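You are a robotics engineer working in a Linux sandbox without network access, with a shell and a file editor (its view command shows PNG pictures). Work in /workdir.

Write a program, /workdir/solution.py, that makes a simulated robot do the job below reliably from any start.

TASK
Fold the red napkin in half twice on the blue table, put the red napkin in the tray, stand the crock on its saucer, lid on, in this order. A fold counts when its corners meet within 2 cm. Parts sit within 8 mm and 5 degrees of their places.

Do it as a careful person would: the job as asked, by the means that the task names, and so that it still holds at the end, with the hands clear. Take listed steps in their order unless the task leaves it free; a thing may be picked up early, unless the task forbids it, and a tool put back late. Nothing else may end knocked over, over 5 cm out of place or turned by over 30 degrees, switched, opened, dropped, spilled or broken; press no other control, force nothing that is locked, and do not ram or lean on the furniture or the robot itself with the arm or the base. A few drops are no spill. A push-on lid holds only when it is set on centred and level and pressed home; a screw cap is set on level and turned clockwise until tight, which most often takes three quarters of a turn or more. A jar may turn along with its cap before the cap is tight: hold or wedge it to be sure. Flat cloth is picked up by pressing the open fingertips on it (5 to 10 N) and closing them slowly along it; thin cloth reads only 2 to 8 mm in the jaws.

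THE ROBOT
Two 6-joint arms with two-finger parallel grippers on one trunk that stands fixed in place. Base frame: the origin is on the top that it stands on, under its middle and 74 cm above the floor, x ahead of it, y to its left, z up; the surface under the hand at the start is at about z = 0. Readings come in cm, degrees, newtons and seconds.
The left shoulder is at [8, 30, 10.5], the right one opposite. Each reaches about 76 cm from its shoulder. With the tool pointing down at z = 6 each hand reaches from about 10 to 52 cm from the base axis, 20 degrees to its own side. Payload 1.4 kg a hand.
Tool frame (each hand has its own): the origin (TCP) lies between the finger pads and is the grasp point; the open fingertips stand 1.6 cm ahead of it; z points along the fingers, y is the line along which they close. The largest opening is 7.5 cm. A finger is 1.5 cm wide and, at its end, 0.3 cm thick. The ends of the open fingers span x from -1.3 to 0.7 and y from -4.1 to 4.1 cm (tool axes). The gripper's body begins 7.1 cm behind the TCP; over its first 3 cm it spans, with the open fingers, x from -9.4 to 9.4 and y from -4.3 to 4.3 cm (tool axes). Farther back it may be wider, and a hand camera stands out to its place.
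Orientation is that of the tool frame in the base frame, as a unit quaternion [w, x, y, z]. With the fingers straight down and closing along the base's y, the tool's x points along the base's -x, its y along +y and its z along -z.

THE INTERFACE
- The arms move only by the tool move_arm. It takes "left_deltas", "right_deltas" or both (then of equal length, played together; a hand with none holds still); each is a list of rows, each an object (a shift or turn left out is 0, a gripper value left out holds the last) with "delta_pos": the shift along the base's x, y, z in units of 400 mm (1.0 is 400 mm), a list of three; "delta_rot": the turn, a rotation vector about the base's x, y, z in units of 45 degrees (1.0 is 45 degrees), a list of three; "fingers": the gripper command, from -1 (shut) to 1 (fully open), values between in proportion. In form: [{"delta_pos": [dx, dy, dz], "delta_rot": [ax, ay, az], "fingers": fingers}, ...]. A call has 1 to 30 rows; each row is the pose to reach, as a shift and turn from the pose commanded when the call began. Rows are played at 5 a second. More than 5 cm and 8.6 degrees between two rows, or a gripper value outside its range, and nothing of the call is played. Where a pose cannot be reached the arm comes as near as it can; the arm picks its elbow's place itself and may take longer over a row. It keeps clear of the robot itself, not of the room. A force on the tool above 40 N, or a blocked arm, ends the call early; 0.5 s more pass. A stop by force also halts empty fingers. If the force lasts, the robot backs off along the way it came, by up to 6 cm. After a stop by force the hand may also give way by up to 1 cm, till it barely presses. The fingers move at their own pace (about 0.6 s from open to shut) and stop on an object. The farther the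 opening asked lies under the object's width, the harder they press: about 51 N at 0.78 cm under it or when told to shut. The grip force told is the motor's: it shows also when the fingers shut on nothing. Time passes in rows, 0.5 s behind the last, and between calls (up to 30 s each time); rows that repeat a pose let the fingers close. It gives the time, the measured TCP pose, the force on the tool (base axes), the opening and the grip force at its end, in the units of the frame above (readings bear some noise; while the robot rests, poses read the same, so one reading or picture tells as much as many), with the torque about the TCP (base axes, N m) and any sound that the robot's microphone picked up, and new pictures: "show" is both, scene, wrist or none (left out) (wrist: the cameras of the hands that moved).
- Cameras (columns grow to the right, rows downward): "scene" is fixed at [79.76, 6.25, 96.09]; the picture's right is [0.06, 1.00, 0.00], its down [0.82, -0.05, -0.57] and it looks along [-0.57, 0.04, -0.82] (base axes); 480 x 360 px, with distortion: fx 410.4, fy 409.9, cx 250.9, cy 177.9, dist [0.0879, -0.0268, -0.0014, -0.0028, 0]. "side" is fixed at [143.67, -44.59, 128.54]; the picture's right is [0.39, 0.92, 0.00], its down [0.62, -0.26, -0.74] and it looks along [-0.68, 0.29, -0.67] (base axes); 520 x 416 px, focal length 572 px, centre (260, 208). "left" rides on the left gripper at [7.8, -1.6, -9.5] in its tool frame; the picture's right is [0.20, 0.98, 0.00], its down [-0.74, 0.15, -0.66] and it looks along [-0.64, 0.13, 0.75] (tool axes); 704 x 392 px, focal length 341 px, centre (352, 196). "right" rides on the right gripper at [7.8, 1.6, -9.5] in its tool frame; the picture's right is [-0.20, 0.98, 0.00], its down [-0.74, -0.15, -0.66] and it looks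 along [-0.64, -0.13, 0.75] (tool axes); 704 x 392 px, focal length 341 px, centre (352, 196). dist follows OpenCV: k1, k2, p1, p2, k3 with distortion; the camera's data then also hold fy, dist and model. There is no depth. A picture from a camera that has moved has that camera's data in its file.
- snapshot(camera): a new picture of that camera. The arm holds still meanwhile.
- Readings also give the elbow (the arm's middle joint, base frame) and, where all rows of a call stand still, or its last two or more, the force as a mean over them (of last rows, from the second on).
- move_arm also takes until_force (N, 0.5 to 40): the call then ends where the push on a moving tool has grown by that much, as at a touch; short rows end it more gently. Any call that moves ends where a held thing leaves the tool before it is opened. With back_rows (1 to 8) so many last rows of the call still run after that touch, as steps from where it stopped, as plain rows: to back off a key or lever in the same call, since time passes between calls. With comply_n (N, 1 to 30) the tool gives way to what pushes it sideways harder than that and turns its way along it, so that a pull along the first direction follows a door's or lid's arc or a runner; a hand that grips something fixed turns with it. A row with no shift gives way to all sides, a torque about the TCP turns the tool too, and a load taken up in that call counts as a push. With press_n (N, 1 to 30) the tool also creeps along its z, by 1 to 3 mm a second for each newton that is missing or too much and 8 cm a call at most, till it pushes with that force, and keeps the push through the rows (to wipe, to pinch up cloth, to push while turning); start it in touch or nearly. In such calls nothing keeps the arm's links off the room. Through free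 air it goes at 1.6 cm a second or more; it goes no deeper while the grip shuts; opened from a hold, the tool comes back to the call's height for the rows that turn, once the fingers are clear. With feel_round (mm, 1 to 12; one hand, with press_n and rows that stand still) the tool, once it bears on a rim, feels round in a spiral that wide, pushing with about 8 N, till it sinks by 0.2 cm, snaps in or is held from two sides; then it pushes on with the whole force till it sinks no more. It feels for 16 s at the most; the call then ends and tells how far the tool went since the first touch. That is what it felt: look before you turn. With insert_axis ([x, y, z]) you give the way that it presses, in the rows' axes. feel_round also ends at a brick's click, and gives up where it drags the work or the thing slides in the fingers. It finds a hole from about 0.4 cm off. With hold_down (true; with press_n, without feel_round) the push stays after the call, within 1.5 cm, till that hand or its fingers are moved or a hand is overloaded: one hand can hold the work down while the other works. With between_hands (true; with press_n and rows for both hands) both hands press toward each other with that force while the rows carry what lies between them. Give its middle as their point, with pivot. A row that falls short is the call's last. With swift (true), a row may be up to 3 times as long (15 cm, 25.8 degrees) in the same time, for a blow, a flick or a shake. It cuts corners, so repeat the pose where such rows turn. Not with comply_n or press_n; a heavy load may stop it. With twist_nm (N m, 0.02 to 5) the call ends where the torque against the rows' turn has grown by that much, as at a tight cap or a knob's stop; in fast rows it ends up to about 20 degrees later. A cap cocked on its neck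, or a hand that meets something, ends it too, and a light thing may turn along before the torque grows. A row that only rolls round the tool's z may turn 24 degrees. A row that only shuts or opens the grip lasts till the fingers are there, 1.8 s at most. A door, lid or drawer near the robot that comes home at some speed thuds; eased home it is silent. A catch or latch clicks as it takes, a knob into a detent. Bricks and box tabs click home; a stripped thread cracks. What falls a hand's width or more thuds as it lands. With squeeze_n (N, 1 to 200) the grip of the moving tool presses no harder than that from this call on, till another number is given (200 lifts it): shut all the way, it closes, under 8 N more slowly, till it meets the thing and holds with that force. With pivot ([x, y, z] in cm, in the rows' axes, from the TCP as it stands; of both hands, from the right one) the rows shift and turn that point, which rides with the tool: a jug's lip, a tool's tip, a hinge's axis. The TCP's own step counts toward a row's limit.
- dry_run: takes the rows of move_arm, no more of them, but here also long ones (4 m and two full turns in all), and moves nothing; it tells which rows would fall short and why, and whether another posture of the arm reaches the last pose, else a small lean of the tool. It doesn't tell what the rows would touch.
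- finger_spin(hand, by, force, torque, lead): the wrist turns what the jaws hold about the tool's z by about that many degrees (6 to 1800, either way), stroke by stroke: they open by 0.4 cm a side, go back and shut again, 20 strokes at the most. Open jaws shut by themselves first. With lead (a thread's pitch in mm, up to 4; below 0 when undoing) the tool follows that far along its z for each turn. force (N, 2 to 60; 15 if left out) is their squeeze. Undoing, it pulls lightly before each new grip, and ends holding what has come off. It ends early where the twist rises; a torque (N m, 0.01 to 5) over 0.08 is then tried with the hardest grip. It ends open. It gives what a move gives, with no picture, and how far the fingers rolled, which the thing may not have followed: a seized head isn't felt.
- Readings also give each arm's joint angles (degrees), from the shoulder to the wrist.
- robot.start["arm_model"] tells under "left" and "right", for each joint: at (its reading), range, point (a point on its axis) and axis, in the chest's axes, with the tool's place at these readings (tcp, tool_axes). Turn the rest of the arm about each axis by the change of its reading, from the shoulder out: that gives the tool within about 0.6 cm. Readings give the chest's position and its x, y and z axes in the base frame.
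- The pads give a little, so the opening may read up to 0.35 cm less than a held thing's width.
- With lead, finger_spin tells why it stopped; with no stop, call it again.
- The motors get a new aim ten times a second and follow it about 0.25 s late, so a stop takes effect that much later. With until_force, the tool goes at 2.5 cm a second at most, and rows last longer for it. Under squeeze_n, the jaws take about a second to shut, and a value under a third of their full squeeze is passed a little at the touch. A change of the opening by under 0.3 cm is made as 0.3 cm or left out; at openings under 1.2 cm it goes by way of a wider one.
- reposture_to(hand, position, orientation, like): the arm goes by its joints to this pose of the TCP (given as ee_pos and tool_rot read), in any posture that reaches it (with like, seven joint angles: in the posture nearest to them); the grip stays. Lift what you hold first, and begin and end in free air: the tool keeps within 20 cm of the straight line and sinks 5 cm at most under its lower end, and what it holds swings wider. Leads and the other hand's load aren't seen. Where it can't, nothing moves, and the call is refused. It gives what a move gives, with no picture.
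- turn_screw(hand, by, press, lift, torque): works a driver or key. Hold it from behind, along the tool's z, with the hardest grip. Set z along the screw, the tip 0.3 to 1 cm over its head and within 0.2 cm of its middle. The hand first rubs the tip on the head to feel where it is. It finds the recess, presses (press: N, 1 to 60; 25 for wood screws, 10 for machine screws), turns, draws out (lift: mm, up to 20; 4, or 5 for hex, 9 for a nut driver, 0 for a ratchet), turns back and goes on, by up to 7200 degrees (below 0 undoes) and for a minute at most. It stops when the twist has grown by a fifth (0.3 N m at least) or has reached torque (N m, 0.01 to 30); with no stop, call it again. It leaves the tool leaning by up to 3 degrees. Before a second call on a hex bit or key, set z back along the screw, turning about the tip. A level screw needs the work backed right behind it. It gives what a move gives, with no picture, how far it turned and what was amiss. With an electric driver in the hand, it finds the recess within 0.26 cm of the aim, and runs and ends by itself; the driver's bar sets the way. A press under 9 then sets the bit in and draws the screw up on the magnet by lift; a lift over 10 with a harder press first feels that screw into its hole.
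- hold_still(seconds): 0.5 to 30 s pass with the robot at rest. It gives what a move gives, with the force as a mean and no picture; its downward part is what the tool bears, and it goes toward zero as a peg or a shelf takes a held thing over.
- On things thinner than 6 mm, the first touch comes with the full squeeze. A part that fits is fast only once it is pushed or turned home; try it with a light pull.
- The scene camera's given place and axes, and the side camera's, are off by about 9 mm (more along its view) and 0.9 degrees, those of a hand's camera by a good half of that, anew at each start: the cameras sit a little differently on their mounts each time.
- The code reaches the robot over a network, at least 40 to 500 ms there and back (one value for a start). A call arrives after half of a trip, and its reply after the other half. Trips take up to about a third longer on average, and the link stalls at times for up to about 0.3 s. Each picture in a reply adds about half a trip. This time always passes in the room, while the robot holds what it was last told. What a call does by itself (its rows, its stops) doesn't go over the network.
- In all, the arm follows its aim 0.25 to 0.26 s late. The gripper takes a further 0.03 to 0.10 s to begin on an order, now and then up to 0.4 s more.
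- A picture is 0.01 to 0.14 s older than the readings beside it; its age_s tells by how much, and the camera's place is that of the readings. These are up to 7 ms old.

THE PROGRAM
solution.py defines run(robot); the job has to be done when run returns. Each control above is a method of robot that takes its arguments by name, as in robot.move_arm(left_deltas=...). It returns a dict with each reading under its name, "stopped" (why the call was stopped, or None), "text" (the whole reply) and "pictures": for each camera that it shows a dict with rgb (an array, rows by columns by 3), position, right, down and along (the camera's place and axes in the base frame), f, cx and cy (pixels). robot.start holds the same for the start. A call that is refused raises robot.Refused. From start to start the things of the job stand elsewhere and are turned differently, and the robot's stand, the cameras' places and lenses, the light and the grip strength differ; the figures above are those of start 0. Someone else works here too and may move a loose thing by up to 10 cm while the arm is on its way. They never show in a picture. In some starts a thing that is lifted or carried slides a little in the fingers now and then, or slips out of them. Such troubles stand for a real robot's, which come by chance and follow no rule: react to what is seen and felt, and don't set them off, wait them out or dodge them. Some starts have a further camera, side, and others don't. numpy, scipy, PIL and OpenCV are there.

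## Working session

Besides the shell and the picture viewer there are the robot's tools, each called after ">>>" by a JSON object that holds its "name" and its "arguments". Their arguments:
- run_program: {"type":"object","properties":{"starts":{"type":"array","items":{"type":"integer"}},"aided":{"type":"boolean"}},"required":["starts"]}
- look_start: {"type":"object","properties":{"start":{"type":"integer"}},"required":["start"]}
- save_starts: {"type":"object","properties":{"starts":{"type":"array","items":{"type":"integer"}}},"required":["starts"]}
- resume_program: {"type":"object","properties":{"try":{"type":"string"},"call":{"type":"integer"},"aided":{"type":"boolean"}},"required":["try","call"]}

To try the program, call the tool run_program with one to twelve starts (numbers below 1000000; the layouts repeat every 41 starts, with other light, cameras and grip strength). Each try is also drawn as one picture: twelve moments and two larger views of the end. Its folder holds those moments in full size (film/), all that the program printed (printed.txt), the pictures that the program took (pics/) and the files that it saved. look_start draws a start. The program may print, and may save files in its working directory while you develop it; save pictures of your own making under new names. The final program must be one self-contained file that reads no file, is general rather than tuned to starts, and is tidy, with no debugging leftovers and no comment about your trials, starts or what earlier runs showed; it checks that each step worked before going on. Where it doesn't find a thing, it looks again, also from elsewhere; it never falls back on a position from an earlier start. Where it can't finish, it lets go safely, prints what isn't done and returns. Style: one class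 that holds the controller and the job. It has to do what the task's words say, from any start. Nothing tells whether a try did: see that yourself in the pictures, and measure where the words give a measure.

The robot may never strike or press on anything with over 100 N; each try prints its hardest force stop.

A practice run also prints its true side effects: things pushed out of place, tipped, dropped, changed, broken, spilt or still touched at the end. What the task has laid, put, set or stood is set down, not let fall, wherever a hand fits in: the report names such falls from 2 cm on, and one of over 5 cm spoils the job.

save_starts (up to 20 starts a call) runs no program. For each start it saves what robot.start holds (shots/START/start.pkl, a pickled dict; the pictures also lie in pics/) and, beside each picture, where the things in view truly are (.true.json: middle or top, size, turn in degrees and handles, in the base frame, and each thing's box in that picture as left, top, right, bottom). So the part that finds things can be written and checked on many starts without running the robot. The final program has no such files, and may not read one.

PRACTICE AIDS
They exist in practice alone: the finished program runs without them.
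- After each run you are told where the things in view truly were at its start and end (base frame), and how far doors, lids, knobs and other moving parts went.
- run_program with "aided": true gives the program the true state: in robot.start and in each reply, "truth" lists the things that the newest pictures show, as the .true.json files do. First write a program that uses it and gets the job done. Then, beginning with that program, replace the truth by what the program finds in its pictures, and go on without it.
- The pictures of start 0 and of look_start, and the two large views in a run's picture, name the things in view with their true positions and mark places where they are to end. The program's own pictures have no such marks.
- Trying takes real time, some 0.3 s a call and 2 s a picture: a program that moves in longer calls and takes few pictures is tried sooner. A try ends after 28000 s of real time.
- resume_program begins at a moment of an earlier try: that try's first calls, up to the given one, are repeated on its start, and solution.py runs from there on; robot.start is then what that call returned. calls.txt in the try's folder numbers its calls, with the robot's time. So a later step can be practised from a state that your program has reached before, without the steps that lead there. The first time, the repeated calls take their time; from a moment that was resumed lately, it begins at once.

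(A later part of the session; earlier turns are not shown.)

```bash
cd /workdir; cat dev/p5_spread.py
```

```text
    # ------------------------------------------------------------ room on the table

    def clearance(self, xy, things=STUFF):
        """Level distance from points to the nearest of these things or part of the robot's stand."""
        gaps = [distance_to(n, self.places[n], xy) for n in things] + [np.linalg.norm(xy, axis=-1) - 6]
        for hand in HANDS:
            local = np.abs(xy - BASE[hand]) - (4.5, 10)
            gaps.append(np.linalg.norm(np.maximum(local, 0), axis=-1) + np.minimum(local.max(-1), 0))
        return np.min(gaps, axis=0)

    def room(self, things):
        """The coarse map's points, and their distance from these things and the table's edge."""
        xy = plane(MAP_ORIGIN, MAP_STEP, MAP_SHAPE, 0)[..., :2]
        room = np.minimum(self.clearance(xy, things), cv2.distanceTransform(self.top, cv2.DIST_L2, 3) * MAP_STEP + 1)
        return xy, np.where((self.top > 0) & (xy[..., 0] > 0), room, -50).astype(np.float32)

    def best_zone(self, things):
        """Merit, middle and turn of the best square among these things on which to lay the napkin out."""
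        xy, room = self.room(things)
        grid = (np.indices((91, 91)) - 45.0).transpose(1, 2, 0) * MAP_STEP
        best = (-np.inf,)
        for angle in range(-50, 51, 5):
            axes = turn(UP, angle)[:2, :2]
            score = cv2.erode(room, (np.abs(grid @ axes).max(2) <= SIDE / 2).astype(np.uint8))
            score = np.minimum(score, 4) + 2 * np.minimum(score, 0)
            for hand, side in zip(HANDS, (1, -1)):
                near, far = (np.linalg.norm(xy + axes @ (u, 14 * side) - BASE[hand], axis=2) for u in (-14, 14))
                score = score - 0.1 * np.maximum(far - 46, 0) - 0.7 * np.maximum(np.maximum(near, far) - 57, 0)
                score = score - 0.25 * np.maximum(19 - near, 0)
                arm = xy + axes @ (-14, 14 * side) - BASE[hand]
                along = np.clip(-(arm @ BASE[hand]) / (arm ** 2).sum(2).clip(1), 0, 1)
                score = score - 0.4 * np.maximum(17 - np.linalg.norm(BASE[hand] + along[..., None] * arm, axis=2), 0)
            best = max(best, (score.max() - abs(angle) / 15, *xy[np.unravel_index(score.argmax(), score.shape)], angle))
        return best

    def plan_zone(self):
        """Choose that square; the things that have to make way for it."""
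        options = []
        for movable in ((), ("lid",), ("crock",), ("lid", "crock")):
            merit, *zone = self.best_zone([n for n in STUFF if n not in movable])
            options.append((merit - 4 * len(movable), zone, movable))
            if max(options)[0] > 3 - 4 * max(1, len(movable)):
                break
        merit, zone, movable = max(options)
        self.middle, self.axes = vec(*zone[:2], 0), turn(UP, zone[2])
        self.near = min(HANDS, key=lambda h: np.linalg.norm(self.middle[:2] - BASE[h]))
        self.far = OTHER[self.near]
        return movable

    def at(self, ahead, aside, z, hand):
        """A point given from the middle of that square; aside counts toward this hand's side."""
        return self.middle + self.axes @ vec(ahead, aside if hand == "left" else -aside, z)

    # ------------------------------------------------------------ handling cloth

    def hidden(self, camera):
        """Balls of the arms that stand between a camera and the table."""
        return [ball for h in HANDS for ball in body(h, self.angles(h) + self.errors[h][:6])[:6 if h == camera else None]
                if h != camera or ball[2] < 15]

    def map_napkin(self, hands, guess, matters=None, sharp=3.2):
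        """Picture the napkin, which should lie about a ring of points, till its outline is known where it matters."""
        points = plane(guess.mean(0)[:2] - CELL * CELLS / 2, CELL, (CELLS, CELLS), guess[0, 2])
        evidence = np.zeros((2, CELLS, CELLS))
        used = {h: [] for h in hands}
        wanted = guess
        for k in range(4):
            hand = min(hands, key=lambda h: np.linalg.norm(wanted.mean(0)[:2] - BASE[h]) + 12 * len(used[h]))
            used[hand].append(self.lookout(hand, wanted, 0.0, used[hand]))
            views = self.visit({hand: used[hand][-1]}, 0.0) + ([] if k else [self.look("scene")])
            for view in views:
                evidence = np.maximum(evidence, cloth_evidence(view, points, self.hidden(view["name"])))
            mask = silhouette(*evidence)
            if mask.sum() * CELL ** 2 > 30:
                edge = cv2.morphologyEx(mask, cv2.MORPH_GRADIENT, np.ones((7, 7), np.uint8)) > 0
                wanted = points[edge & (evidence.max(0) < sharp)]
                wanted = wanted[matters(wanted[:, :2])] if matters else wanted
                if len(wanted) < 40:
                    break
        if mask.sum() * CELL ** 2 <= 30:
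            raise Unfinished("the napkin is not to be seen")
        self.places["napkin"] = points[mask > 0].mean(0)
        return shape_of(points[..., :2], mask)

    def stance(self, hand, point, across, opening, other=None, askew=90, leaning=0):
        """The tool's turn for a pinch at a point, closing as nearly along a direction as it can; or None."""
        others = body(OTHER[hand], self.aimed(OTHER[hand]) if other is None else other)
        crockery = np.array([[*self.places["crock"][:2], 2, 6.5], [*self.places["lid"][:2], 0, 4.5]])
        options = []
        for step in range(0, 360, 10):
            yaw, off = heading(across) + 90 + step, abs(wrap(step, 180))
            fingers = point + np.outer((-1, 1), turn(UP, yaw)[:2, 1]) * opening / 2
            room = min(self.clearance(fingers, RIMS).min(), np.abs(distance_to("tray", self.places["tray"], fingers)).min())
            cost = off / 20 + abs(wrap(yaw - heading(point - BASE[hand]))) / 100 + 5 * max(0, 1.2 - room)
            if off <= askew and room > 0.3:
                options += [(cost + abs(lean - leaning) / 15, yaw, lean) for lean in range(-30, 41, 5)]
        for cost, yaw, lean in sorted(options):
            R = tool(yaw, lean)
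            low, high = (self.exactly(hand, vec(*point, z) - 1.6 * R[:, 2], R) for z in (-1, 4))
            if low is not None and high is not None and gap(low, others) > APART and gap(low[6:-1], crockery) > 0.5:
                return R
        return None

    def stances(self, points, across, opening, askew=90):
        """Points and turns for a pinch with both hands at once; or None."""
        grips, other = {}, REST[self.near]
        for hand in (self.far, self.near):
            R = self.stance(hand, points[hand], across[hand], opening, other, askew)
            if R is None:
                return None
            grips[hand], other = (points[hand], R), self.command(hand, vec(*points[hand], 1.5), R)
        return grips

    def nudge(self, shifts, step=2.5, **options):
        """Shift the hands' aims, keeping what settle() has made up for."""
        ways = {}
        for hand, shift in shifts.items():
            p, R = self.true(hand, self.aimed(hand))
            ways[hand] = [(p + shift, R)]
        return self.glide(ways, step=step, **options)

    def tip(self, hand):
        p, R = self.pose(hand)
        return p + 1.6 * R[:, 2]

    def level(self, xy):
        """Height of what lies under a point: the table or the tray's floor."""
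        return 0.6 if distance_to("tray", self.places["tray"], xy[:2]) < 0 else 0.0

    def pinch(self, grips, opening, within=0.3):
        """Press the open fingertips on the cloth at each hand's point and turn, shut them slowly and lift."""
        above = lambda z: {h: (vec(*xy, self.level(xy) + z) - 1.6 * R[:, 2], R) for h, (xy, R) in grips.items()}
        self.swing({h: self.command(h, p + self.leeway([(h, p, R)]), R) for h, (p, R) in above(9).items()},
                   {h: opening for h in grips})
        self.glide({h: [pose] for h, pose in above(2).items()}, step=3.0)
        self.settle(above(2), within, tries=2)
        if any(np.linalg.norm(self.tip(h)[:2] - xy) > 1 for h, (xy, R) in grips.items()):
            self.nudge({h: 7 * UP for h in grips})
            raise Unfinished("a hand did not get to the napkin")
        press = {h: 0.2 + 0.023 * np.linalg.norm(xy - BASE[h]) for h, (xy, R) in grips.items()}
        self.nudge({h: (self.level(xy) - press[h] - self.tip(h)[2]) * UP for h, (xy, R) in grips.items()}, step=0.7)
        widths = np.r_[np.linspace(opening, 1.3, math.ceil((opening - 1.3) / 1.5) + 1)[1:], 0]
        self.hold({h: widths for h in grips}, len(widths))
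        spots = {h: self.tip(h) for h in grips}
        self.nudge({h: (3 + press[h]) * UP for h in grips})
        return spots

    def holds(self, hand):
        return self.jaws[hand] == 0 and self.width(hand) > 0.04

    def let_go(self, hands, opening=4.0):
        """Open, draw the fingers back and make sure that no cloth has stayed on them."""
        low = {h: self.pose(h) for h in hands}
        ways = {h: [(p - 4 * R[:, 2] + z * UP, R) for z in (0, 5)] for h, (p, R) in low.items()}
        for attempt in range(4):
            self.hold({h: opening for h in hands})
            self.glide({h: [(p + self.leeway([(h, p, R)]), R) for p, R in ways[h]] for h in hands}, step=3.0)
            self.hold({h: 0 for h in hands})
            hands = [h for h in hands if self.holds(h)]
            if not hands:
                return
            self.glide({h: [(low[h][0] + UP, low[h][1])] for h in hands}, step=3.0)
            opening = (1.5, 7.5, 4.0, 4.0)[attempt]
        raise Unfinished("the napkin clings to a finger")

    def carry(self, ways, turns, step=4.0, rest=0):
        """Take the fingertips that hold the napkin through these points, the tools turned as given where they reach so."""
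        poses = {h: [] for h in ways}
        for stop in zip(*ways.values()):
            shift = self.leeway([(h, p - 1.6 * turns[h][:, 2], turns[h]) for h, p in zip(ways, stop)])
            for hand, p in zip(ways, stop):
                R = self.true(hand, self.command(hand, p + shift - 1.6 * turns[hand][:, 2], turns[hand]))[1]
                poses[hand].append((p + shift - 1.6 * R[:, 2], R))
        self.glide(poses, step=step, rest=rest)
        if not all(map(self.holds, ways)):
            raise Unfinished("the napkin slipped out of the fingers")

    def radial(self, hand, p, lean=15):
        return tool(heading(p[:2] - BASE[hand]), lean)

    def put_down(self):
        """Lower whatever the hands still hold of the napkin onto the table, and clear them."""
        hands = [h for h in HANDS if self.holds(h)]
        idle = [h for h in HANDS if h not in hands]
        if idle:
            self.nudge({h: max(0.1, 10 - self.tip(h)[2]) * UP for h in idle})
            self.swing({h: REST[h] for h in idle})
        if hands:
            ends = {h: self.tip(h) * (1, 1, 0) + 3 * UP if self.tip(h)[2] < 7 else self.at(-5, 11, 3, h) for h in hands}
            self.glide({h: [(p + 1.6 * UP, self.radial(h, p))] for h, p in ends.items()})
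            self.let_go(hands)

    # ------------------------------------------------------------ laying the napkin out

    def take(self, hand, shape, merit, inset=1.0):
        """Pinch the napkin just inside the best point of its outline that the hand can get at; where it is held."""
        merit = np.array(merit, float)
        for _ in range(12):
            point = shape.rim[merit.argmax()]
            way = inward(shape, point)
            if self.stance(hand, point + inset * way, way, 4.0) is not None:
                break
            merit[np.linalg.norm(shape.rim - point, axis=1) < 3] -= 100
        for deeper, opening in ((0, 4.0), (1, 5.5)):
            R = self.stance(hand, point + (inset + deeper) * way, way, opening)
            if R is not None:
                spot = self.pinch({hand: (point + (inset + deeper) * way, R)}, opening)[hand]
                if self.holds(hand):
                    return spot
        raise Unfinished("the napkin could not be pinched")

    def stretch(self, middle, turns, span):
        """Draw the hands apart until the cloth between them is taut; the span at which it is."""
        while True:
            self.carry({h: [middle + self.axes[:, 1] * side * span / 2] for h, side in zip(HANDS, (1, -1))}, turns, rest=1)
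            got = (self.tip("left") - self.tip("right")) @ self.axes[:, 1]
            if span - got > 2.5 or span > 39.5:
                return got
            span += 4.5

    def lay_out(self, span, taut):
        """Lift the napkin with both hands, this far apart, and lay it on the table toward the robot."""
        def pair(ahead, z, span):
            edge = max(14, span / 2)
            return {self.far: self.at(ahead, edge, z, self.far), self.near: self.at(ahead, edge - span, z, self.far)}

        def through(*stops, **options):
            self.carry({h: [stop[h] for stop in stops] for h in HANDS}, turns, **options)
        turns = {h: self.radial(h, self.at(-5, 14, 0, h)) for h in HANDS}
        raised = pair(4, 33, span - 2)
        through({h: vec(*(0.96 * self.tip(h) + 0.04 * self.tip(OTHER[h]))[:2], 16) for h in HANDS}, raised)
        if not taut:
            span = self.stretch(sum(raised.values()) / 2, turns, span + 2) + 0.3
        deep = 29 if span < 34 else 25
        ahead = deep - 5
        while np.linalg.norm(pair(ahead, 0, span)[self.far][:2] - BASE[self.far]) > 68:
            ahead -= 1
        through(pair(ahead, deep + 3, span), rest=3)
        through(pair(ahead - 3, deep - 1, span), pair(-13, 1.5 if span < 32 else 3.5, span), step=3.0)
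        return span

    def lift_heap(self, hand, shape):
        """Take the napkin by a point that sticks out and let it hang."""
        self.swing({OTHER[hand]: REST[OTHER[hand]]})
        merit = np.linalg.norm(shape.rim - shape.cells.mean(0), axis=1)
        merit -= 3 * np.maximum(3 - np.abs(self.clearance(shape.rim)), 0)
        merit -= np.maximum(np.linalg.norm(shape.rim - BASE[hand], axis=1) - 52, 0)
        here = self.take(hand, shape, merit, 2.0)
        self.carry({hand: [vec(*(0.8 * here + 0.2 * self.middle)[:2], 30)]}, {hand: self.radial(hand, here)})

    def open_out(self, shape):
        """From a heap to a nearly flat napkin: a corner hangs lowest, and the next lies between it and the first hold."""
        near, far = self.near, self.far
        ahead = self.axes[:2, 0]
        if np.linalg.norm(shape.rim - BASE[near], axis=1).min() > 50:
            self.lift_heap(far, shape)
            self.carry({far: [self.at(0, 12, 42, far), self.at(0, -3, 4, far)]}, {far: self.radial(far, self.middle)})
            self.let_go([far])
            return
        self.lift_heap(near, shape)
        top, end = self.at(2, 24, 40, far), self.at(-4, -20, 9, far)
        self.carry({near: [self.at(2, 10, 45, far), top]}, {near: self.radial(near, top)}, rest=3)
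        self.carry({near: [end]}, {near: tool(0.6 * heading(top - end) + 0.4 * heading(end[:2] - BASE[near]), 25)})
        way = unit((top - end)[:2])
        shape = self.map_napkin([far], ring(self.at(0, 5, 0, far), 9, 0.3), lambda xy: (xy - end[:2]) @ way > 15)
        span = np.linalg.norm(self.take(far, shape, shape.rim @ way) - end)
        for again in (True, True, True, False):
            span = self.lay_out(span, taut=False)
            self.let_go([near])
            corner = self.tip(far)[:2]
            shape = self.map_napkin([near], ring(self.at(6, 0, 0, far), 15, 0.3), lambda xy: (xy - corner) @ ahead > 12)
            if not again or span < 33 and ((shape.cells - corner) @ ahead > 12).sum() * CELL ** 2 > 270:
                break
            merit = (shape.rim - corner) @ ahead - 100 * (np.linalg.norm(shape.rim - corner, axis=1) > 30.5)
            span = np.linalg.norm(self.take(near, shape, merit)[:2] - corner)
        self.let_go([far])

    def lay_again(self, shape, box):
        """Lay a nearly flat napkin out anew by two of its corners; False if it has no such pair in reach."""
        for left, right in ((0, 3), (1, 2)):
            ends = dict(zip(HANDS, (nearest(shape.rim, box[left]), nearest(shape.rim, box[right]))))
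            if not 25 < np.linalg.norm(ends["left"] - ends["right"]) < 34:
                continue
            ways = {h: inward(shape, p) for h, p in ends.items()}
            grips = self.stances({h: p + 1.1 * ways[h] for h, p in ends.items()}, ways, 4.0)
            if grips is None:
                continue
            self.swing(REST)
            spots = self.pinch(grips, 4.0)
            for hand in HANDS:
                if not self.holds(hand):
                    spots.update(self.pinch({hand: (ends[hand] + 2.1 * ways[hand], grips[hand][1])}, 5.5))
            span = np.linalg.norm(spots["left"] - spots["right"])
            self.lay_out(span, taut=False)
            self.let_go(HANDS)
            return True
        return False

    def is_flat(self, shape, box):
        return np.abs(sides(box) - SIDE).max() < 1.5 and blunt(shape, box).max() < 1.2 and ragged(shape, box) < 1.0

    def spread(self):
        """Lay the napkin out flat; the grips for its first fold."""
        guess, relays = ring(self.places["napkin"], 11, 0.3), 0
        for _ in range(8):
            shape = self.map_napkin(HANDS, guess)
            box = corners(shape, self.axes[:, 0])
            grips = self.crease_grips(box) if self.is_flat(shape, box) else None
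            if grips:
                return grips
            relays = relays + 1 if shape.area > 600 and relays < 3 and self.lay_again(shape, box) else 0
            if not relays:
                self.open_out(shape)
            guess = ring(self.middle, 19, 0.3)
        raise Unfinished("the napkin would not lie flat")
```

```bash
cd /workdir; cat dev/p6_fold.py dev/p7_crock.py dev/p8_job.py dev/main.py
```

```text
    # ------------------------------------------------------------ folding

    OPENING, SLANT = 5.0, 30

    def crease_grips(self, box):
        """Both hands' grips at the ends of the flat napkin's middle line; or None."""
        left, right = (box[0] + box[1]) / 2, (box[2] + box[3]) / 2
        along = unit(left - right)
        across = vec(along[1], -along[0])
        return self.stances({"left": left - 2 * along, "right": right + 2 * along}, {h: across for h in HANDS}, self.OPENING, 0)

    def trail(self, ends, way):
        """Lift the doubled napkin till it hangs, then lower it along a way so that it lies flat behind the fingertips."""
        hang = SIDE / 2 + 3
        upright, slanted = {}, {}
        for hand, end in ends.items():
            radial, roll = heading(end[:2] - BASE[hand]), heading(self.pose(hand)[1][:, 1]) - 90
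            roll = wrap(roll - heading(self.tip(hand)[:2] - BASE[hand]))
            yaws = [wrap(heading(way) + side - radial) for side in (-90, 90)]
            yaw = radial + min(yaws, key=lambda y: abs(y - roll) + 1000 * (abs(y) > 108))
            upright[hand], slanted[hand] = tool(yaw), tool(yaw, self.SLANT, heading(-way))
        shift = self.leeway([(h, p + 3 * UP - 4 * slanted[h][:, 2], slanted[h]) for h, p in ends.items()])
        ends = {h: p + shift for h, p in ends.items()}
        self.carry({h: [self.tip(h) * (1, 1, 0) + (hang + 1) * UP] for h in ends}, {h: self.pose(h)[1] for h in ends}, step=3.0)
        self.carry({h: [p - (hang + 2) * way + hang * UP] for h, p in ends.items()}, upright, step=3.0, rest=3)
        self.carry({h: [p - (hang + 2) * way * s + (1.4 + (hang - 1.4) * s ** 1.15) * UP for s in (0.75, 0.5, 0.25, 0)]
                    for h, p in ends.items()}, slanted, step=2.2)
        self.let_go(list(ends), 3.0)

    def folded(self, middle, ahead, length, height):
        """The corners of the folded napkin, if it is as neat as it should be."""
        shape = self.map_napkin(HANDS, ring(middle, 0.4 * length + 4, height), sharp=6.0)
        box = corners(shape, ahead)
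        if not self.is_neat(shape, box, length):
            raise Unfinished("the napkin's corners do not meet")
        return box

    def is_neat(self, shape, box, length):
        return np.abs(sides(box) - (SIDE / 2, length, SIDE / 2, length)).max() < 1.3 and ragged(shape, box) < 1.0

    def fold_once(self, grips):
        """Lift the flat napkin by its middle line and lay it down doubled; its corners then."""
        self.swing(REST)
        spots = self.pinch(grips, self.OPENING, within=0.15)
        span = np.linalg.norm(spots["left"] - spots["right"])
        self.trail({h: self.at(-5, span / 2, 0, h) for h in HANDS}, -self.axes[:, 0])
        return self.folded(self.middle, self.axes[:, 0], SIDE, 0.6)

    def fold_again(self, box):
        """The same across the first fold, with one hand; the corners then, the new crease between the near two."""
        hand = self.near
        self.swing({self.far: REST[self.far]})
        along = unit(box[0] + box[1] - box[2] - box[3])
        R = self.stance(hand, box.mean(0), along, self.OPENING + 1, askew=0, leaning=10)
        if R is None:
            raise Unfinished("the napkin's middle is out of reach")
        side = self.axes[:, 1] * np.sign((self.places["tray"][:2] - self.middle[:2]) @ self.axes[:2, 1])
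        taker = self.nearer_hand("tray")
        for way, aside in ((side, 0 if hand == taker else 5), (side, 7.5), (-self.axes[:, 0], 7.5), (self.axes[:, 0], 7.5)):
            middle = self.middle + aside * side
            if self.stance(taker, (middle + 4 * way)[:2], way, 6.0, REST[OTHER[taker]], askew=0) is not None:
                break
        self.pinch({hand: (box.mean(0), R)}, self.OPENING + 1, within=0.15)
        self.trail({hand: middle + 6 * way}, way)
        return self.folded(middle, -way, SIDE / 2, 1.0)

    def in_tray(self, box):
        return distance_to("tray", self.places["tray"], box).max() < -1.2

    def to_tray(self, box):
        """Take the folded napkin by its last crease and lay it in the middle of the tray."""
        hand = self.nearer_hand("tray")
        self.swing({OTHER[hand]: REST[OTHER[hand]]})
        for _ in range(3):
            tray = self.locate("tray", hand)
            along = unit(box[0] + box[3] - box[1] - box[2])
            point = (box[1] + box[2]) / 2 + 1.5 * along
            R = self.stance(hand, point, along, 6.0, askew=10, leaning=10)
            if R is None:
                raise Unfinished("the folded napkin is out of reach")
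            self.pinch({hand: (point, R)}, 6.0)
            middle = vec(*tray[:2], self.level(tray))
            way = min((turn(UP, tray[2] + 90 * k)[:, 0] for k in range(4)), key=lambda w: w[:2] @ (tray[:2] - BASE[hand]))
            if self.holds(hand):
                self.trail({hand: middle + 5.5 * way}, way)
                box = self.folded(middle, -way, SIDE / 2, 1.6)
            else:
                box = self.folded(box.mean(0), along, SIDE / 2, 1.0)
            if self.in_tray(box):
                return
        raise Unfinished("the napkin did not get into the tray")

    # ------------------------------------------------------------ the crockery

    def locate(self, name, hand):
        """Where a rigid thing stands now, measured from close by; it is looked for if it has left its place."""
        used, views = [], []
        for _ in range(5):
            place = self.places[name]
            used.append(self.lookout(hand, outline(name, place)[::4], 0.0, used))
            views += self.visit({hand: used[-1]}, 0.0)
            found = measure(views[-1:], name, place)
            if found is not None and np.linalg.norm(found[:2] - place[:2]) < 1.5:
                self.places[name] = found
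                return found
            if found is None:
                views.append(self.look("scene"))
                found = spot(views, name, [(self.places[n], 15 if n == "tray" else 4) for n in STUFF if n != name])
            if found is not None:
                self.places[name] = found
        raise Unfinished(f"the {name} is not to be seen")

    def grasp(self, name, hand, side, lean, yaw, place):
        """The tool's pose on the crock's rim or the lid's knob, when its foot is at a place."""
        aside, height, depth = GRASPS[name][:3]
        R = tool(heading(place[:2] - BASE[hand]) + yaw, lean)
        return place + height * UP + side * aside * R[:, 1] - depth * R[:, 2], R

    def way_over(self, name, hand, start, goal):
        """A way round the arm's base from above one place to above another, just high enough to pass the other things."""
        polar = [(np.linalg.norm(p[:2] - BASE[hand]), heading(p[:2] - BASE[hand])) for p in (start, goal)]
        count = 2 + int(np.linalg.norm(goal[:2] - start[:2]) / 2.5)
        way = np.array([vec(*BASE[hand], 0) + r * turn(UP, a)[:, 0] for r, a in np.linspace(*polar, count)])
        for other in STUFF:
            if other != name:
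                top = self.places[other][2] + SIZES[other][1] if other in SIZES else TRAY[1]
                passing = distance_to(other, self.places[other], way[:, :2]) < SIZES[name][0] + 3.5
                way[:, 2] = np.maximum(way[:, 2], top * passing)
        return way + 1.8 * UP

    def plan_move(self, name, goal):
        """Hand, side of the rim, lean and first and last yaw with which a thing gets to a goal upright; or None."""
        start = self.places[name]
        others = [[*self.places[n][:2], self.places[n][2] + z, r] for n, z, r in (("crock", 2, 6.5), ("lid", 0, 4.5))
                  if np.linalg.norm(self.places[n][:2] - start[:2]) > 3]

        def fits(yaw, place):
            balls = self.exactly(hand, *self.grasp(name, hand, side, lean, yaw, place), margin=2.5)
            return balls is not None and gap(balls, rested) > APART and (not others or gap(balls[6:-1], np.array(others)) > 0.3)
        for hand in sorted(HANDS, key=lambda h: max(np.linalg.norm(p[:2] - BASE[h]) for p in (start, goal))):
            rested, way = body(OTHER[hand], REST[OTHER[hand]]), self.way_over(name, hand, start, goal)
            for lean in (0, 5, 10, 15, 20, 25, 30, 35, 40, 45, -10, -20):
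                options = []
                for side in (1, -1):
                    first, last = ([yaw for yaw in range(-100, 101, 20) if all(fits(yaw, p + z * UP) for z in (-1, 4))]
                                   for p in (start, goal))
                    options += [(abs(a - b) + abs(a) + abs(b), side, a, b) for a in first for b in last]
                for _, side, a, b in sorted(options)[:40]:
                    if all(map(fits, np.linspace(a, b, len(way)), way)):
                        return hand, side, lean, a, b
        return None

    def move(self, name, goal):
        """Take the crock or the lid and set its foot down at a goal; False if it was missed or lost."""
        plan = self.plan_move(name, goal)
        if plan is None:
            raise Unfinished(f"the {name} cannot be reached")
        hand, side, lean, first, last = plan
        opening, thinnest = GRASPS[name][3:]
        pose = lambda place, yaw=first: self.grasp(name, hand, side, lean, yaw, place)
        held = lambda: self.holds(hand) and self.width(hand) > thinnest
        p, R = pose(self.places[name] + 8 * UP)
        self.swing({OTHER[hand]: REST[OTHER[hand]], hand: self.command(hand, p + self.leeway([(hand, p, R)]), R)},
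                   {hand: opening}, rest=1)
        start = measure([self.look(hand)], name, self.places[name])
        if start is None or np.linalg.norm(start - self.places[name]) > 1.5:
            return False
        self.glide({hand: [pose(start + 3.5 * UP)]}, step=2.5)
        self.settle({hand: pose(start + 3.5 * UP)})
        if self.nudge({hand: -3.5 * UP}, step=1.0):
            self.settle({hand: pose(start)}, tries=2)
            self.hold({hand: 0}, 2)
        placed = False
        if held():
            way = self.way_over(name, hand, start, goal)
            self.glide({hand: [pose(way[0])]}, step=1.5)
            self.settle({hand: pose(way[0])}, within=0.4, tries=2)
            sag = self.true(hand, self.aimed(hand))[0][2] - self.pose(hand)[0][2]
            poses = [pose(p + sag * UP, yaw) for p, yaw in zip(way, np.linspace(first, last, len(way)))]
            if held() and self.glide({hand: poses[1:]}, step=2.2) and held():
                self.set_down(name, hand, lambda place: pose(place, last), goal, way[-1][2])
                self.places[name], placed = np.array(goal), True
        self.hold({hand: opening})
        self.nudge({hand: 4 * UP})
        p, R = self.pose(hand)
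        self.glide({hand: [(p + 5 * UP + self.leeway([(hand, p + 5 * UP, R)]), R)]})
        return placed

    def set_down(self, name, hand, pose, goal, height):
        """From above the goal: see how the thing sits in the fingers, centre it and lower it till it stands."""
        over = goal + 1.6 * UP
        self.nudge({hand: (over[2] - height) * UP}, step=1.0)
        self.settle({hand: pose(over)})
        seen = measure([self.look(hand)], name, over + self.pose(hand)[0] - pose(over)[0])
        if seen is not None and np.linalg.norm(seen - over) < 2.5:
            self.settle({hand: (self.pose(hand)[0] + (over - seen) * (1, 1, 0), pose(over)[1])}, within=0.1)
        self.nudge({hand: -2.5 * UP}, step=0.4, rest=1)

    def nearer_hand(self, name):
        return min(HANDS, key=lambda h: np.linalg.norm(self.places[name][:2] - BASE[h]))

    def stack(self, name, base, rise):
        """Set one thing centred on another, its foot so much higher."""
        for _ in range(5):
            if np.linalg.norm((self.places[name] - self.places[base])[:2]) > 5:
                self.locate(base, self.nearer_hand(base))
                self.locate(name, self.nearer_hand(name))
            if self.move(name, self.places[base] + rise * UP):
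                if np.linalg.norm((self.locate(name, self.nearer_hand(base)) - self.places[base])[:2]) < 0.45:
                    return
            else:
                self.locate(name, self.nearer_hand(name))
        raise Unfinished(f"the {name} is not centred on the {base}")

    def make_way(self, name):
        """Stand the crock or the lid clear of where the napkin is to be laid out."""
        xy, room = self.room([n for n in STUFF if n != name])
        beside = np.abs((xy - self.middle[:2]) @ self.axes[:2, :2]).max(2) - SIDE / 2
        room = np.minimum(np.minimum(room, beside - 3), np.linalg.norm(xy - self.places["napkin"][:2], axis=2) - 11)
        cost = np.linalg.norm(xy - self.places[name][:2], axis=2) + 20 * np.maximum(SIZES[name][0] + 3 - room, 0)
        free = xy.reshape(-1, 2)[np.argsort(cost.ravel())[:3000:10]]
        for _ in range(4):
            self.locate(name, self.nearer_hand(name))
            goal = next((vec(*p, 0) for p in free if self.plan_move(name, vec(*p, 0))), None)
            if goal is None or self.move(name, goal):
                return

    # ------------------------------------------------------------ the job

    def prepare(self):
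        self.survey()
        for name in self.plan_zone():
            self.make_way(name)

    def napkin(self, attempts=7):
        """Fold the napkin twice and put it in the tray; from the beginning again if a check fails."""
        for left in reversed(range(attempts)):
            try:
                return self.to_tray(self.fold_again(self.fold_once(self.spread())))
            except Unfinished:
                self.put_down()
                if not left:
                    raise

    def do(self):
        steps = [("finding the things", self.prepare),
                 ("folding the napkin and putting it in the tray", self.napkin),
                 ("standing the crock on its saucer", lambda: self.stack("crock", "saucer", WELL)),
                 ("putting the lid on", lambda: self.stack("lid", "crock", SEAT))]
        try:
            while steps:
                steps[0][1]()
                steps.pop(0)
        except (Unfinished, self.robot.Refused) as trouble:
            print(f"Stopped: {trouble}. Not done: {'; '.join(name for name, _ in steps)}.")
            self.put_down()
        self.swing(REST)


def run(robot):
    Job(robot).do()
```

```bash
cd /workdir; cat dev/dev_tail.py dev/x8.py dev/xh.py dev/res.py; cat tmp/maps.py tmp/pic.py tmp/mv.py tmp/ed.py tmp/mkres.py
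```

```text
import pickle, time, traceback, os
np.set_printoptions(precision=2, suppress=True, linewidth=200)
NAMES = {"saucer": "saucer", "lid": "crock lid", "crock": "soup crock", "tray": "tray", "napkin": "red napkin"}


class Spy:
    """Passes calls on to the robot and notes what comes back."""
    def __init__(self, robot, job):
        self._r, self._j, self.start, self.Refused = robot, job, robot.start, robot.Refused

    def __getattr__(self, name):
        def call(**kw):
            r = getattr(self._r, name)(**kw)
            self._j.note(name, kw, r)
            return r
        return call


def brief(x):
    if isinstance(x, np.ndarray):
        return str(np.round(x, 1).tolist()) if x.size < 10 else "..."
    if isinstance(x, dict):
        return "{" + " ".join(f"{k[0]}:{brief(v)}" for k, v in x.items()) + "}"
    if isinstance(x, Shape):
        return f"shape{x.area:.0f}"
    if isinstance(x, (tuple, list)):
        return "(" + " ".join(brief(v) for v in x if not (isinstance(v, np.ndarray) and v.shape == (3, 3))) + ")"
    if isinstance(x, float):
        return f"{x:.2f}"
    return "" if callable(x) else str(x)


class Dev(Job):
    def __init__(self, robot):
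        self.truth, self.calls, self.shots, self.t0, self.depth = {}, 0, 0, time.time(), 0
        self.logf = open("log.txt", "w")
        self.trace = open("trace.pkl", "wb")
        super().__init__(Spy(robot, self))
        self.calls = -1
        self.note("start", {}, robot.start)

    def note(self, name, kw, r):
        self.calls += 1
        for t in r.get("truth") or []:
            old = self.truth.get(t["name"])
            if old and t["name"] in ("saucer", "crock lid", "soup crock", "tray") and np.linalg.norm(np.subtract(old["centre"], t["centre"])) > 0.25:
                self.log("   moved", t["name"], old["centre"], t["centre"], "tilt", t["tilt"])
            self.truth[t["name"]] = t
        if name not in ("snapshot", "start"):
            extra = [l[:150] for l in r["text"].split("\n") if not l.startswith(("left_", "right_", "time", "chest", "left joints", "right joints", "stops so far"))]
            if extra:
                self.log("   !", name, extra)
            if "left_ee_pos" in r:
                pickle.dump(("move", self.calls, {h: self.aimed(h) for h in HANDS}, {k: v for k, v in r.items() if k not in ("pictures", "text")}), self.trace)

    def log(self, *a):
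        print(f"[{self.calls} {self.state['time']:.0f}s]" + " " * self.depth, *a, file=self.logf, flush=True)

    def view(self, name, picture):
        v = super().view(name, picture)
        pickle.dump(("view", self.calls, name, {k: x for k, x in picture.items() if k != "rgb"}, {k: x for k, x in self.state.items() if k not in ("pictures", "text")},
                     {k: x.copy() for k, x in self.errors.items()}, {k: None if x is None else np.array(x) for k, x in self.places.items()}, dict(self.truth)), self.trace)
        self.trace.flush()
        v["call"] = self.calls
        return v

    def say(self, h, tag=""):
        p, R = self.pose(h)
        self.log(tag, h, p, "lag", self.reading(h)[0] - self.aim[h][0], "F", self.state.get(h + "_mean force", self.state[h + "_force"]), "w", self.width(h))

    def nap(self, tag=""):
        t = self.truth.get("red napkin")
        if t:
            C = np.array(t["own_corners"])
            d = lambda a, b: round(float(np.linalg.norm(C[a] - C[b])), 1)
            self.log("   nap", tag, t["own_corners"], t["lies_open"], t["top_z"], "sides", d(0, 1), d(2, 3), "|", d(1, 2), d(3, 0), "diag", d(0, 2), d(1, 3))
            return C

    def report_places(self):
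        self.log("errors", self.errors["left"], self.errors["right"])
        if self.truth:
            self.log("place err", *[f"{n} {self.places[n][:2] - self.truth[NAMES[n]]['centre'][:2]}" for n in STUFF], "yaw", self.places["tray"][2])

    def survey(self):
        super().survey()
        self.report_places()

    def plan_zone(self):
        r = super().plan_zone()
        self.log("zone", self.middle, heading(self.axes[:, 0]), self.near, r)
        pickle.dump(("zone", self.calls, dict(middle=self.middle, axes=self.axes, near=self.near, far=self.far, top=self.top)), self.trace)
        return r

    def map_napkin(self, hands, guess, matters=None, **kw):
        shape = super().map_napkin(hands, guess, matters, **kw)
        box = corners(shape, self.axes[:, 0])
        self.log(f"map area {shape.area:.0f}", "box", brief(box), "sides", sides(box), "blunt", blunt(shape, box), f"ragged {ragged(shape, box):.2f}")
        self.nap()
        pickle.dump(("shape", self.calls, tuple(shape), self.truth.get("red napkin")), self.trace)
        return shape

    def pinch(self, grips, opening, *a, **kw):
        spots = super().pinch(grips, opening, *a, **kw)
        for h in grips:
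            R = grips[h][1]
            self.log("pinch", h, brief(grips[h][0]), "at", spots[h], "op", opening, "y", brief(R[:, 1]), "z", brief(R[:, 2]), "w", self.width(h), offs(self, h))
        return spots

    def let_go(self, hands, *a):
        self.log("let_go", {h: brief(self.tip(h)) for h in hands}); self.nap("held")
        return super().let_go(hands, *a)

    def locate(self, name, hand):
        p = super().locate(name, hand)
        t = self.truth.get(NAMES[name])
        self.log("locate", name, hand, p, *(["err", p[:2] - t["centre"][:2], "foot", t["foot_top_z"], "tilt", t["tilt"]] if t else []))
        return p

    def set_down(self, name, hand, *a):
        self.look(hand)
        super().set_down(name, hand, *a)
        self.say(hand, "down")
        t = self.truth.get(NAMES[name])
        if t:
            self.log("down", t["centre"], t["foot_top_z"], t["tilt"])


def traced(name):
    inner = getattr(Dev, name)

    def call(self, *a, **kw):
        self.log(">", name, *map(brief, a))
        self.depth += 1
        try:
            r = inner(self, *a, **kw)
        except Unfinished as e:
            self.log("X", name, e)
            raise
        finally:
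            self.depth -= 1
        if r is not None:
            self.log("<", name, brief(r))
        return r
    setattr(Dev, name, call)


for _n in ("spread", "open_out", "lay_again", "lay_out", "fold_once", "fold_again", "to_tray", "put_down", "stack", "move", "make_way"):
    traced(_n)


def offs(j, h):
    if "red napkin" not in j.truth:
        return ""
    d = np.linalg.norm(np.array(j.truth["red napkin"]["own_corners"]) - j.tip(h), axis=1)
    return f"corner {d.argmin()} at {d.min():.1f}"


def run(robot):
    job = Dev(robot)
    try:
        experiment(job)
    except Exception:
        job.log(traceback.format_exc())
        print("EXC")
    job.log("real", round(time.time() - job.t0))


def experiment(j):
    k = int(abs(j.truth["red napkin"]["centre"][0]) * 10) % 4
    j.OPENING, j.SLANT = (4.0, 5.5)[k % 2], (15, 35)[k // 2]
    j.log("variant", j.OPENING, j.SLANT, os.getcwd())
    j.is_neat = lambda *a: j.log("neat", Job.is_neat(j, *a)) or True
    flat = j.is_flat

    def is_flat(shape, box):
        if j.state["time"] > 400 and not flat(shape, box):
            raise Unfinished("time")
        return flat(shape, box)
    j.is_flat = is_flat
    j.prepare()

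    def napkin():
        for _ in range(3):
            try:
                grips = j.spread()
                break
            except Unfinished as e:
                j.put_down()
                if "time" in str(e):
                    return
        j.to_tray(j.fold_again(j.fold_once(grips)))
    for step in (napkin, lambda: j.stack("crock", "saucer", WELL), lambda: j.stack("lid", "crock", SEAT)):
        try:
            step()
        except Exception:
            j.log(traceback.format_exc()[-700:])
            j.put_down()
    j.swing(REST)
    j.look("scene"); j.nap("final")


def resume(j):
    import base64, zlib
    key = min(RESUME, key=lambda k: abs(k[0] - j.state["time"]) + abs(k[1] - j.state["left_ee_pos"][0]))
    d = RESUME[key]
    j.errors = {k: np.array(v) for k, v in d["errors"].items()}
    j.places = {k: None if v is None else np.array(v) for k, v in d["places"].items()}
    j.aim = {h: forward(h, np.array(q)) for h, q in d["aim"].items()}
    j.jaws = {h: 0.0 if j.width(h) < 1.2 else j.width(h) for h in HANDS}
    for k, v in d["zone"].items():
        setattr(j, k, np.array(v) if isinstance(v, list) else v)
    if d["top"]:
        j.top = np.frombuffer(zlib.decompress(base64.b64decode(d["top"])), np.uint8).reshape(MAP_SHAPE).copy()
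    j.log("resume", d["name"], d["k"])
    return d["k"]

RESUME = {(164.7, 37): {'k': 0, 'name': '011_start5:83', 'errors': {'left': [0.26359920613387017, 0.12389602200524794, -0.07597174916499062, 1.7703116483713075, -1.2589181745555016, 3.418995254363062, 0.12812927668662907, -0.3726197579260886, -0.11985952864484176, 0.15728156049957473, -0.2938841364731504, -0.07116662699690429, 0.011390043584946705, -0.04725723662263151, -0.10996684385907], 'right': [-0.05644386351635135, 0.11550056630886887, 0.007503199322912042, -2.4408038069472133, 0.3611328685965292, 0.08417642288880314, -0.19010460974207447, 0.26626154783597894, -0.4368616212353699, -0.0489822544832176, -0.44274329147935226, -0.14010593978127228, -0.05895336502539891, 0.04366291002310825, 0.0913414551139426], 'scene': [0.8536310143714996, 0.036031425410029704, 1.1531952863418722, -0.22035233393881423, -0.2849929704104522, 0.3110069368825807], 'side': [-0.2610602929415819, 0.034514832113366124, -0.25503809672549377, -0.3050523024610762, 0.14462520100102674, -0.29275396613136573]}, 'places': {'tray': [37.67853638519068, 49.92763750326848, 0.19097296490395915, 0.5129870477262444], 'saucer': [46.33503105485983, -22.475772313839528], 'lid': [15.310991012955592, -9.524562997471916], 'crock': [24.909948156120176, -24.237024020625544], 'napkin': [23.044224285709706, 15.132470166865032]}, 'aim': {'left': [-36.38878309017193, 0.7980592978695478, 105.63904821075813, 66.60079800736915, 27.065052038150384, 84.49630280674252], 'right': [61.31047660743283, -26.120977801873547, 81.12298498219499, 66.47019520457894, -28.86289988980314, -105.70152949869359]}, 'zone': {'middle': [38.5, 10.5, 0.0], 'axes': [[1.0, 0.0, 0.0], [0.0, 1.0, 0.0], [0.0, 0.0, 1.0]], 'near': 'left', 'far': 'right'}, 'top': None}, (159.0, 32): {'k': 1, 'name':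 '011_start5:80', 'errors': {'left': [0.26359920613387017, 0.12389602200524794, -0.07597174916499062, 1.7703116483713075, -1.2589181745555016, 3.418995254363062, 0.12812927668662907, -0.3726197579260886, -0.11985952864484176, 0.15728156049957473, -0.2938841364731504, -0.07116662699690429, 0.011390043584946705, -0.04725723662263151, -0.10996684385907], 'right': [-0.05644386351635135, 0.11550056630886887, 0.007503199322912042, -2.4408038069472133, 0.3611328685965292, 0.08417642288880314, -0.19010460974207447, 0.26626154783597894, -0.4368616212353699, -0.0489822544832176, -0.44274329147935226, -0.14010593978127228, -0.05895336502539891, 0.04366291002310825, 0.0913414551139426], 'scene': [0.8536310143714996, 0.036031425410029704, 1.1531952863418722, -0.22035233393881423, -0.2849929704104522, 0.3110069368825807], 'side': [-0.2610602929415819, 0.034514832113366124, -0.25503809672549377, -0.3050523024610762, 0.14462520100102674, -0.29275396613136573]}, 'places': {'tray': [37.67853638519068, 49.92763750326848, 0.19097296490395915, 0.5129870477262444], 'saucer': [46.33503105485983, -22.475772313839528], 'lid': [15.310991012955592, -9.524562997471916], 'crock': [24.909948156120176, -24.237024020625544], 'napkin': [23.044224285709706, 15.132470166865032]}, 'aim': {'left': [-17.125517050536555, -7.556636427720075, 76.9492740226881, 66.71969065974375, -35.98171734792658, -63.13092511969278], 'right': [61.31047660743283, -26.120977801873547, 81.12298498219499, 66.47019520457894, -28.86289988980314, -105.70152949869359]}, 'zone': {'middle': [38.5, 10.5, 0.0], 'axes': [[1.0, 0.0, 0.0], [0.0, 1.0, 0.0], [0.0, 0.0, 1.0]], 'near': 'left', 'far': 'right'}, 'top': None}}
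import sys
exec(open('/workdir/tmp/rep.py').read())
# maps.py RUN SIZE MAXCOLS starts...
run=sys.argv[1]; S=int(sys.argv[2]); M=int(sys.argv[3]); rows=[]
for s in sys.argv[4:]:
    s,*rng=s.split(':'); T=trace(f'{run}_start{s}'); Z=[t[2] for t in T if t[0]=='zone']; ims=[]
    for t in T:
        if t[0]!='shape' or rng and not int(rng[0])<=t[1]<=int(rng[1]): continue
        sh=Shape(*t[2]); mid=Z[0]['middle'][:2] if Z else sh.cells.mean(0)
        if np.linalg.norm(sh.cells.mean(0)-mid)>22: mid=sh.cells.mean(0)
        im=np.full((S,S,3),40,np.uint8); k=S/52; px=lambda p:np.round(S/2-(np.array(p)[...,:2]-mid)[...,::-1]*k).astype(np.int32)
        P=px(sh.cells).clip(0,S-1); im[P[:,1],P[:,0]]=(200,90,60); im=cv2.morphologyEx(im,cv2.MORPH_CLOSE,np.ones((2,2),np.uint8))
        if t[3]:
            for i,c in enumerate(t[3]['own_corners']): cv2.circle(im,tuple(px(c).tolist()),3,[(255,255,0),(0,255,0),(0,255,255),(255,255,255)][i],-1 if c[2]<0.35 else 1)
        cv2.putText(im,f"{s}:{t[1]}"+(f" {t[3]['lies_open']}" if t[3] else ''),(2,11),0,.38,(255,255,255)); im[0]=90; im[:,0]=90; ims.append(im)
    for i in range(0,len(ims),M): rows.append(ims[i:i+M])
n=max(len(r) for r in rows)
cv2.imwrite('/workdir/tmp/m.png',np.vstack([np.hstack(r+[np.zeros((S,S,3),np.uint8)]*(n-len(r))) for r in rows])[...,::-1])
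import sys
exec(open('/workdir/tmp/rep.py').read())
# pic.py cols scale run:call,call ...
ims=[]
for arg in sys.argv[3:]:
    run,calls=arg.split(':'); calls=[int(c) for c in calls.split(',')]
    tr=[t for t in trace(run) if t[0]=='view']
    files={n:iter(sorted(glob.glob(f'/workdir/runs/{run}/pics/*_{n}.png'),key=lambda f:int(f.split('/')[-1].split('_')[0]))) for n in ('left','right','scene','side')}
    for t in tr:
        f=next(files[t[2]])
        if t[1] in calls:
            im=cv2.imread(f)[...,::-1].copy(); cv2.putText(im,f'{run[9:]}:{t[1]} {t[2]}',(5,22),0,.7,(255,255,0),2); ims.append(im)
montage(ims,int(sys.argv[1]),float(sys.argv[2]))
import sys
exec(open('/workdir/tmp/rep.py').read())
run,a,b=sys.argv[1],int(sys.argv[2]),int(sys.argv[3]); hands=sys.argv[4:] or HANDS
T=trace(run); j=None
for t in T:
    if t[0]=='view':
        j=j or Job(FakeRobot(t[4])); j.errors=t[5]
    elif a<=t[1]<=b:
        j.state=t[3]
        for h in hands:
            p,R=j.true(h,t[2][h])
            print(t[1],h,'tip',j.tip(h),'aim',p+1.6*R[:,2],'F',t[3][h+'_force'],'w',j.width(h),'q',np.round(j.angles(h)),'z',j.pose(h)[1][:,2], (t[3]['stopped'] or '')[:20])
def edit(p, pairs):
    p='/workdir/'+p; s=open(p).read()
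    for a,b in pairs:
        assert s.count(a)==1,(p,a,s.count(a))
        s=s.replace(a,b)
    open(p,'w').write(s)
def between(p,a,b,new):
    p='/workdir/'+p; s=open(p).read(); i=s.index(a); k=s.index(b,i) if b else len(s)
    open(p,'w').write(s[:i]+new+s[k:])
"""mkres.py run:call ... -> dev/res.py with what the program knew at those moments"""
import sys,re,base64,zlib
exec(open('/workdir/tmp/rep.py').read())
out={}
for k,arg in enumerate(sys.argv[1:]):
    run,call=arg.split(':'); call=int(call); T=trace(run)
    v=[t for t in T if t[0]=='view' and t[1]<=call][-1]; m=[t for t in T if t[0]=='move' and t[1]==call][0]
    z=[t for t in T if t[0]=='zone' and t[1]<=call]
    if z: zone=z[-1][2]
    else:
        l=[l for l in open(f'/workdir/runs/{run}/log.txt') if ' zone ' in l][0]; g=re.search(r'zone \[(.*)\] ([-\d.]+) (\w+)',l)
        zone=dict(middle=vec(*map(float,g[1].split())),axes=turn(UP,float(g[2])),near=g[3],far=OTHER[g[3]])
    L=lambda d:{k:(x.tolist() if hasattr(x,'tolist') else x) for k,x in d.items()}
    top=zone.pop('top',None)
    out[(round(m[3]['time'],1),round(m[3]['left_ee_pos'][0]))]=dict(k=k,name=arg,errors=L(v[5]),places=L(v[6]),aim=L(m[2]),zone=L(zone),top=None if top is None else base64.b64encode(zlib.compress(top.tobytes())).decode())
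open('/workdir/dev/res.py','w').write('\nRESUME = '+repr(out)+'\n')
```

```bash
cd /workdir; tail -30 runs/014_start1/log.txt | cut -c1-220; echo ------; tail -25 runs/014_start29/log.txt | cut -c1-220
```

```text
    p, R = forward(hand, q + e[:6])
                         ~~^~~~~~~
TypeError: unsupported operand type(s) for +: 'NoneType' and 'float'

During handling of the above exception, another exception occurred:

Traceback (most recent call last):
  File "solution.py", line 1533, in run
    experiment(job)
    ~~~~~~~~~~^^^^^
  File "solution.py", line 1587, in experiment
    j.put_down()
    ~~~~~~~~~~^^
  File "solution.py", line 1507, in call
    r = inner(self, *a, **kw)
  File "solution.py", line 983, in put_down
    self.nudge({h: max(0.1, 10 - self.tip(h)[2]) * UP for h in idle})
                                 ~~~~~~~~^^^
  File "solution.py", line 920, in tip
    p, R = self.pose(hand)
           ~~~~~~~~~^^^^^^
  File "solution.py", line 502, in pose
    return self.true(hand, self.angles(hand))
           ~~~~~~~~~^^^^^^^^^^^^^^^^^^^^^^^^^
  File "solution.py", line 510, in true
    p, R = forward(hand, q + e[:6])
                         ~~^~~~~~~
TypeError: unsupported operand type(s) for +: 'NoneType' and 'float'

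[223 365s] real 1339
------
[308 578s]      moved crock lid [19.0, 15.0, 3.3] [19.2, 14.9, 3.9] tilt 0
[309 579s]      moved crock lid [19.2, 14.9, 3.9] [10.3, -10.0, 10.2] tilt 1
[311 583s]      moved crock lid [10.3, -10.0, 10.2] [10.2, -9.8, 9.6] tilt 1
[312 585s]      moved crock lid [10.2, -9.8, 9.6] [10.2, -9.9, 9.0] tilt 1
[315 587s]      moved crock lid [10.2, -9.9, 8.8] [9.8, -10.1, 7.8] tilt 0
[315 590s]   down left [  9.75 -10.12  10.07] lag [-0.14  0.02  1.61] F [2.1, -2.2, 7.7] w 2.46
[315 590s]   down [9.8, -10.1, 7.8] [5.8, 9.8] 0
[318 594s]  < move True
[333 605s]  X stack the lid is not to be seen
[333 605s] in (napkin, lambda: j.stack("crock", "saucer", WELL), lambda: j.stack("lid", "crock", SEAT)):
                                                                           ~~~~~~~^^^^^^^^^^^^^^^^^^^^^^
  File "solution.py", line 1507, in call
    r = inner(self, *a, **kw)
  File "solution.py", line 1322, in stack
    if np.linalg.norm((self.locate(name, self.nearer_hand(base)) - self.places[base])[:2]) < 0.45:
                       ~~~~~~~~~~~^^^^^^^^^^^^^^^^^^^^^^^^^^^^^^
  File "solution.py", line 1486, in locate
    p = super().locate(name, hand)
  File "solution.py", line 1224, in locate
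    raise Unfinished(f"the {name} is not to be seen")
<run_path>.Unfinished: the lid is not to be seen

[333 605s] > put_down
[337 612s]    nap final [[43.9, 11.6, 0.4], [51.3, -18.5, 0.1], [21.4, -24.7, 0.2], [19.1, 4.8, 0.1]] 0.91 2.7 sides 31.0 29.6 | 30.5 25.7 diag 42.7 39.7
[337 612s] real 2644
```

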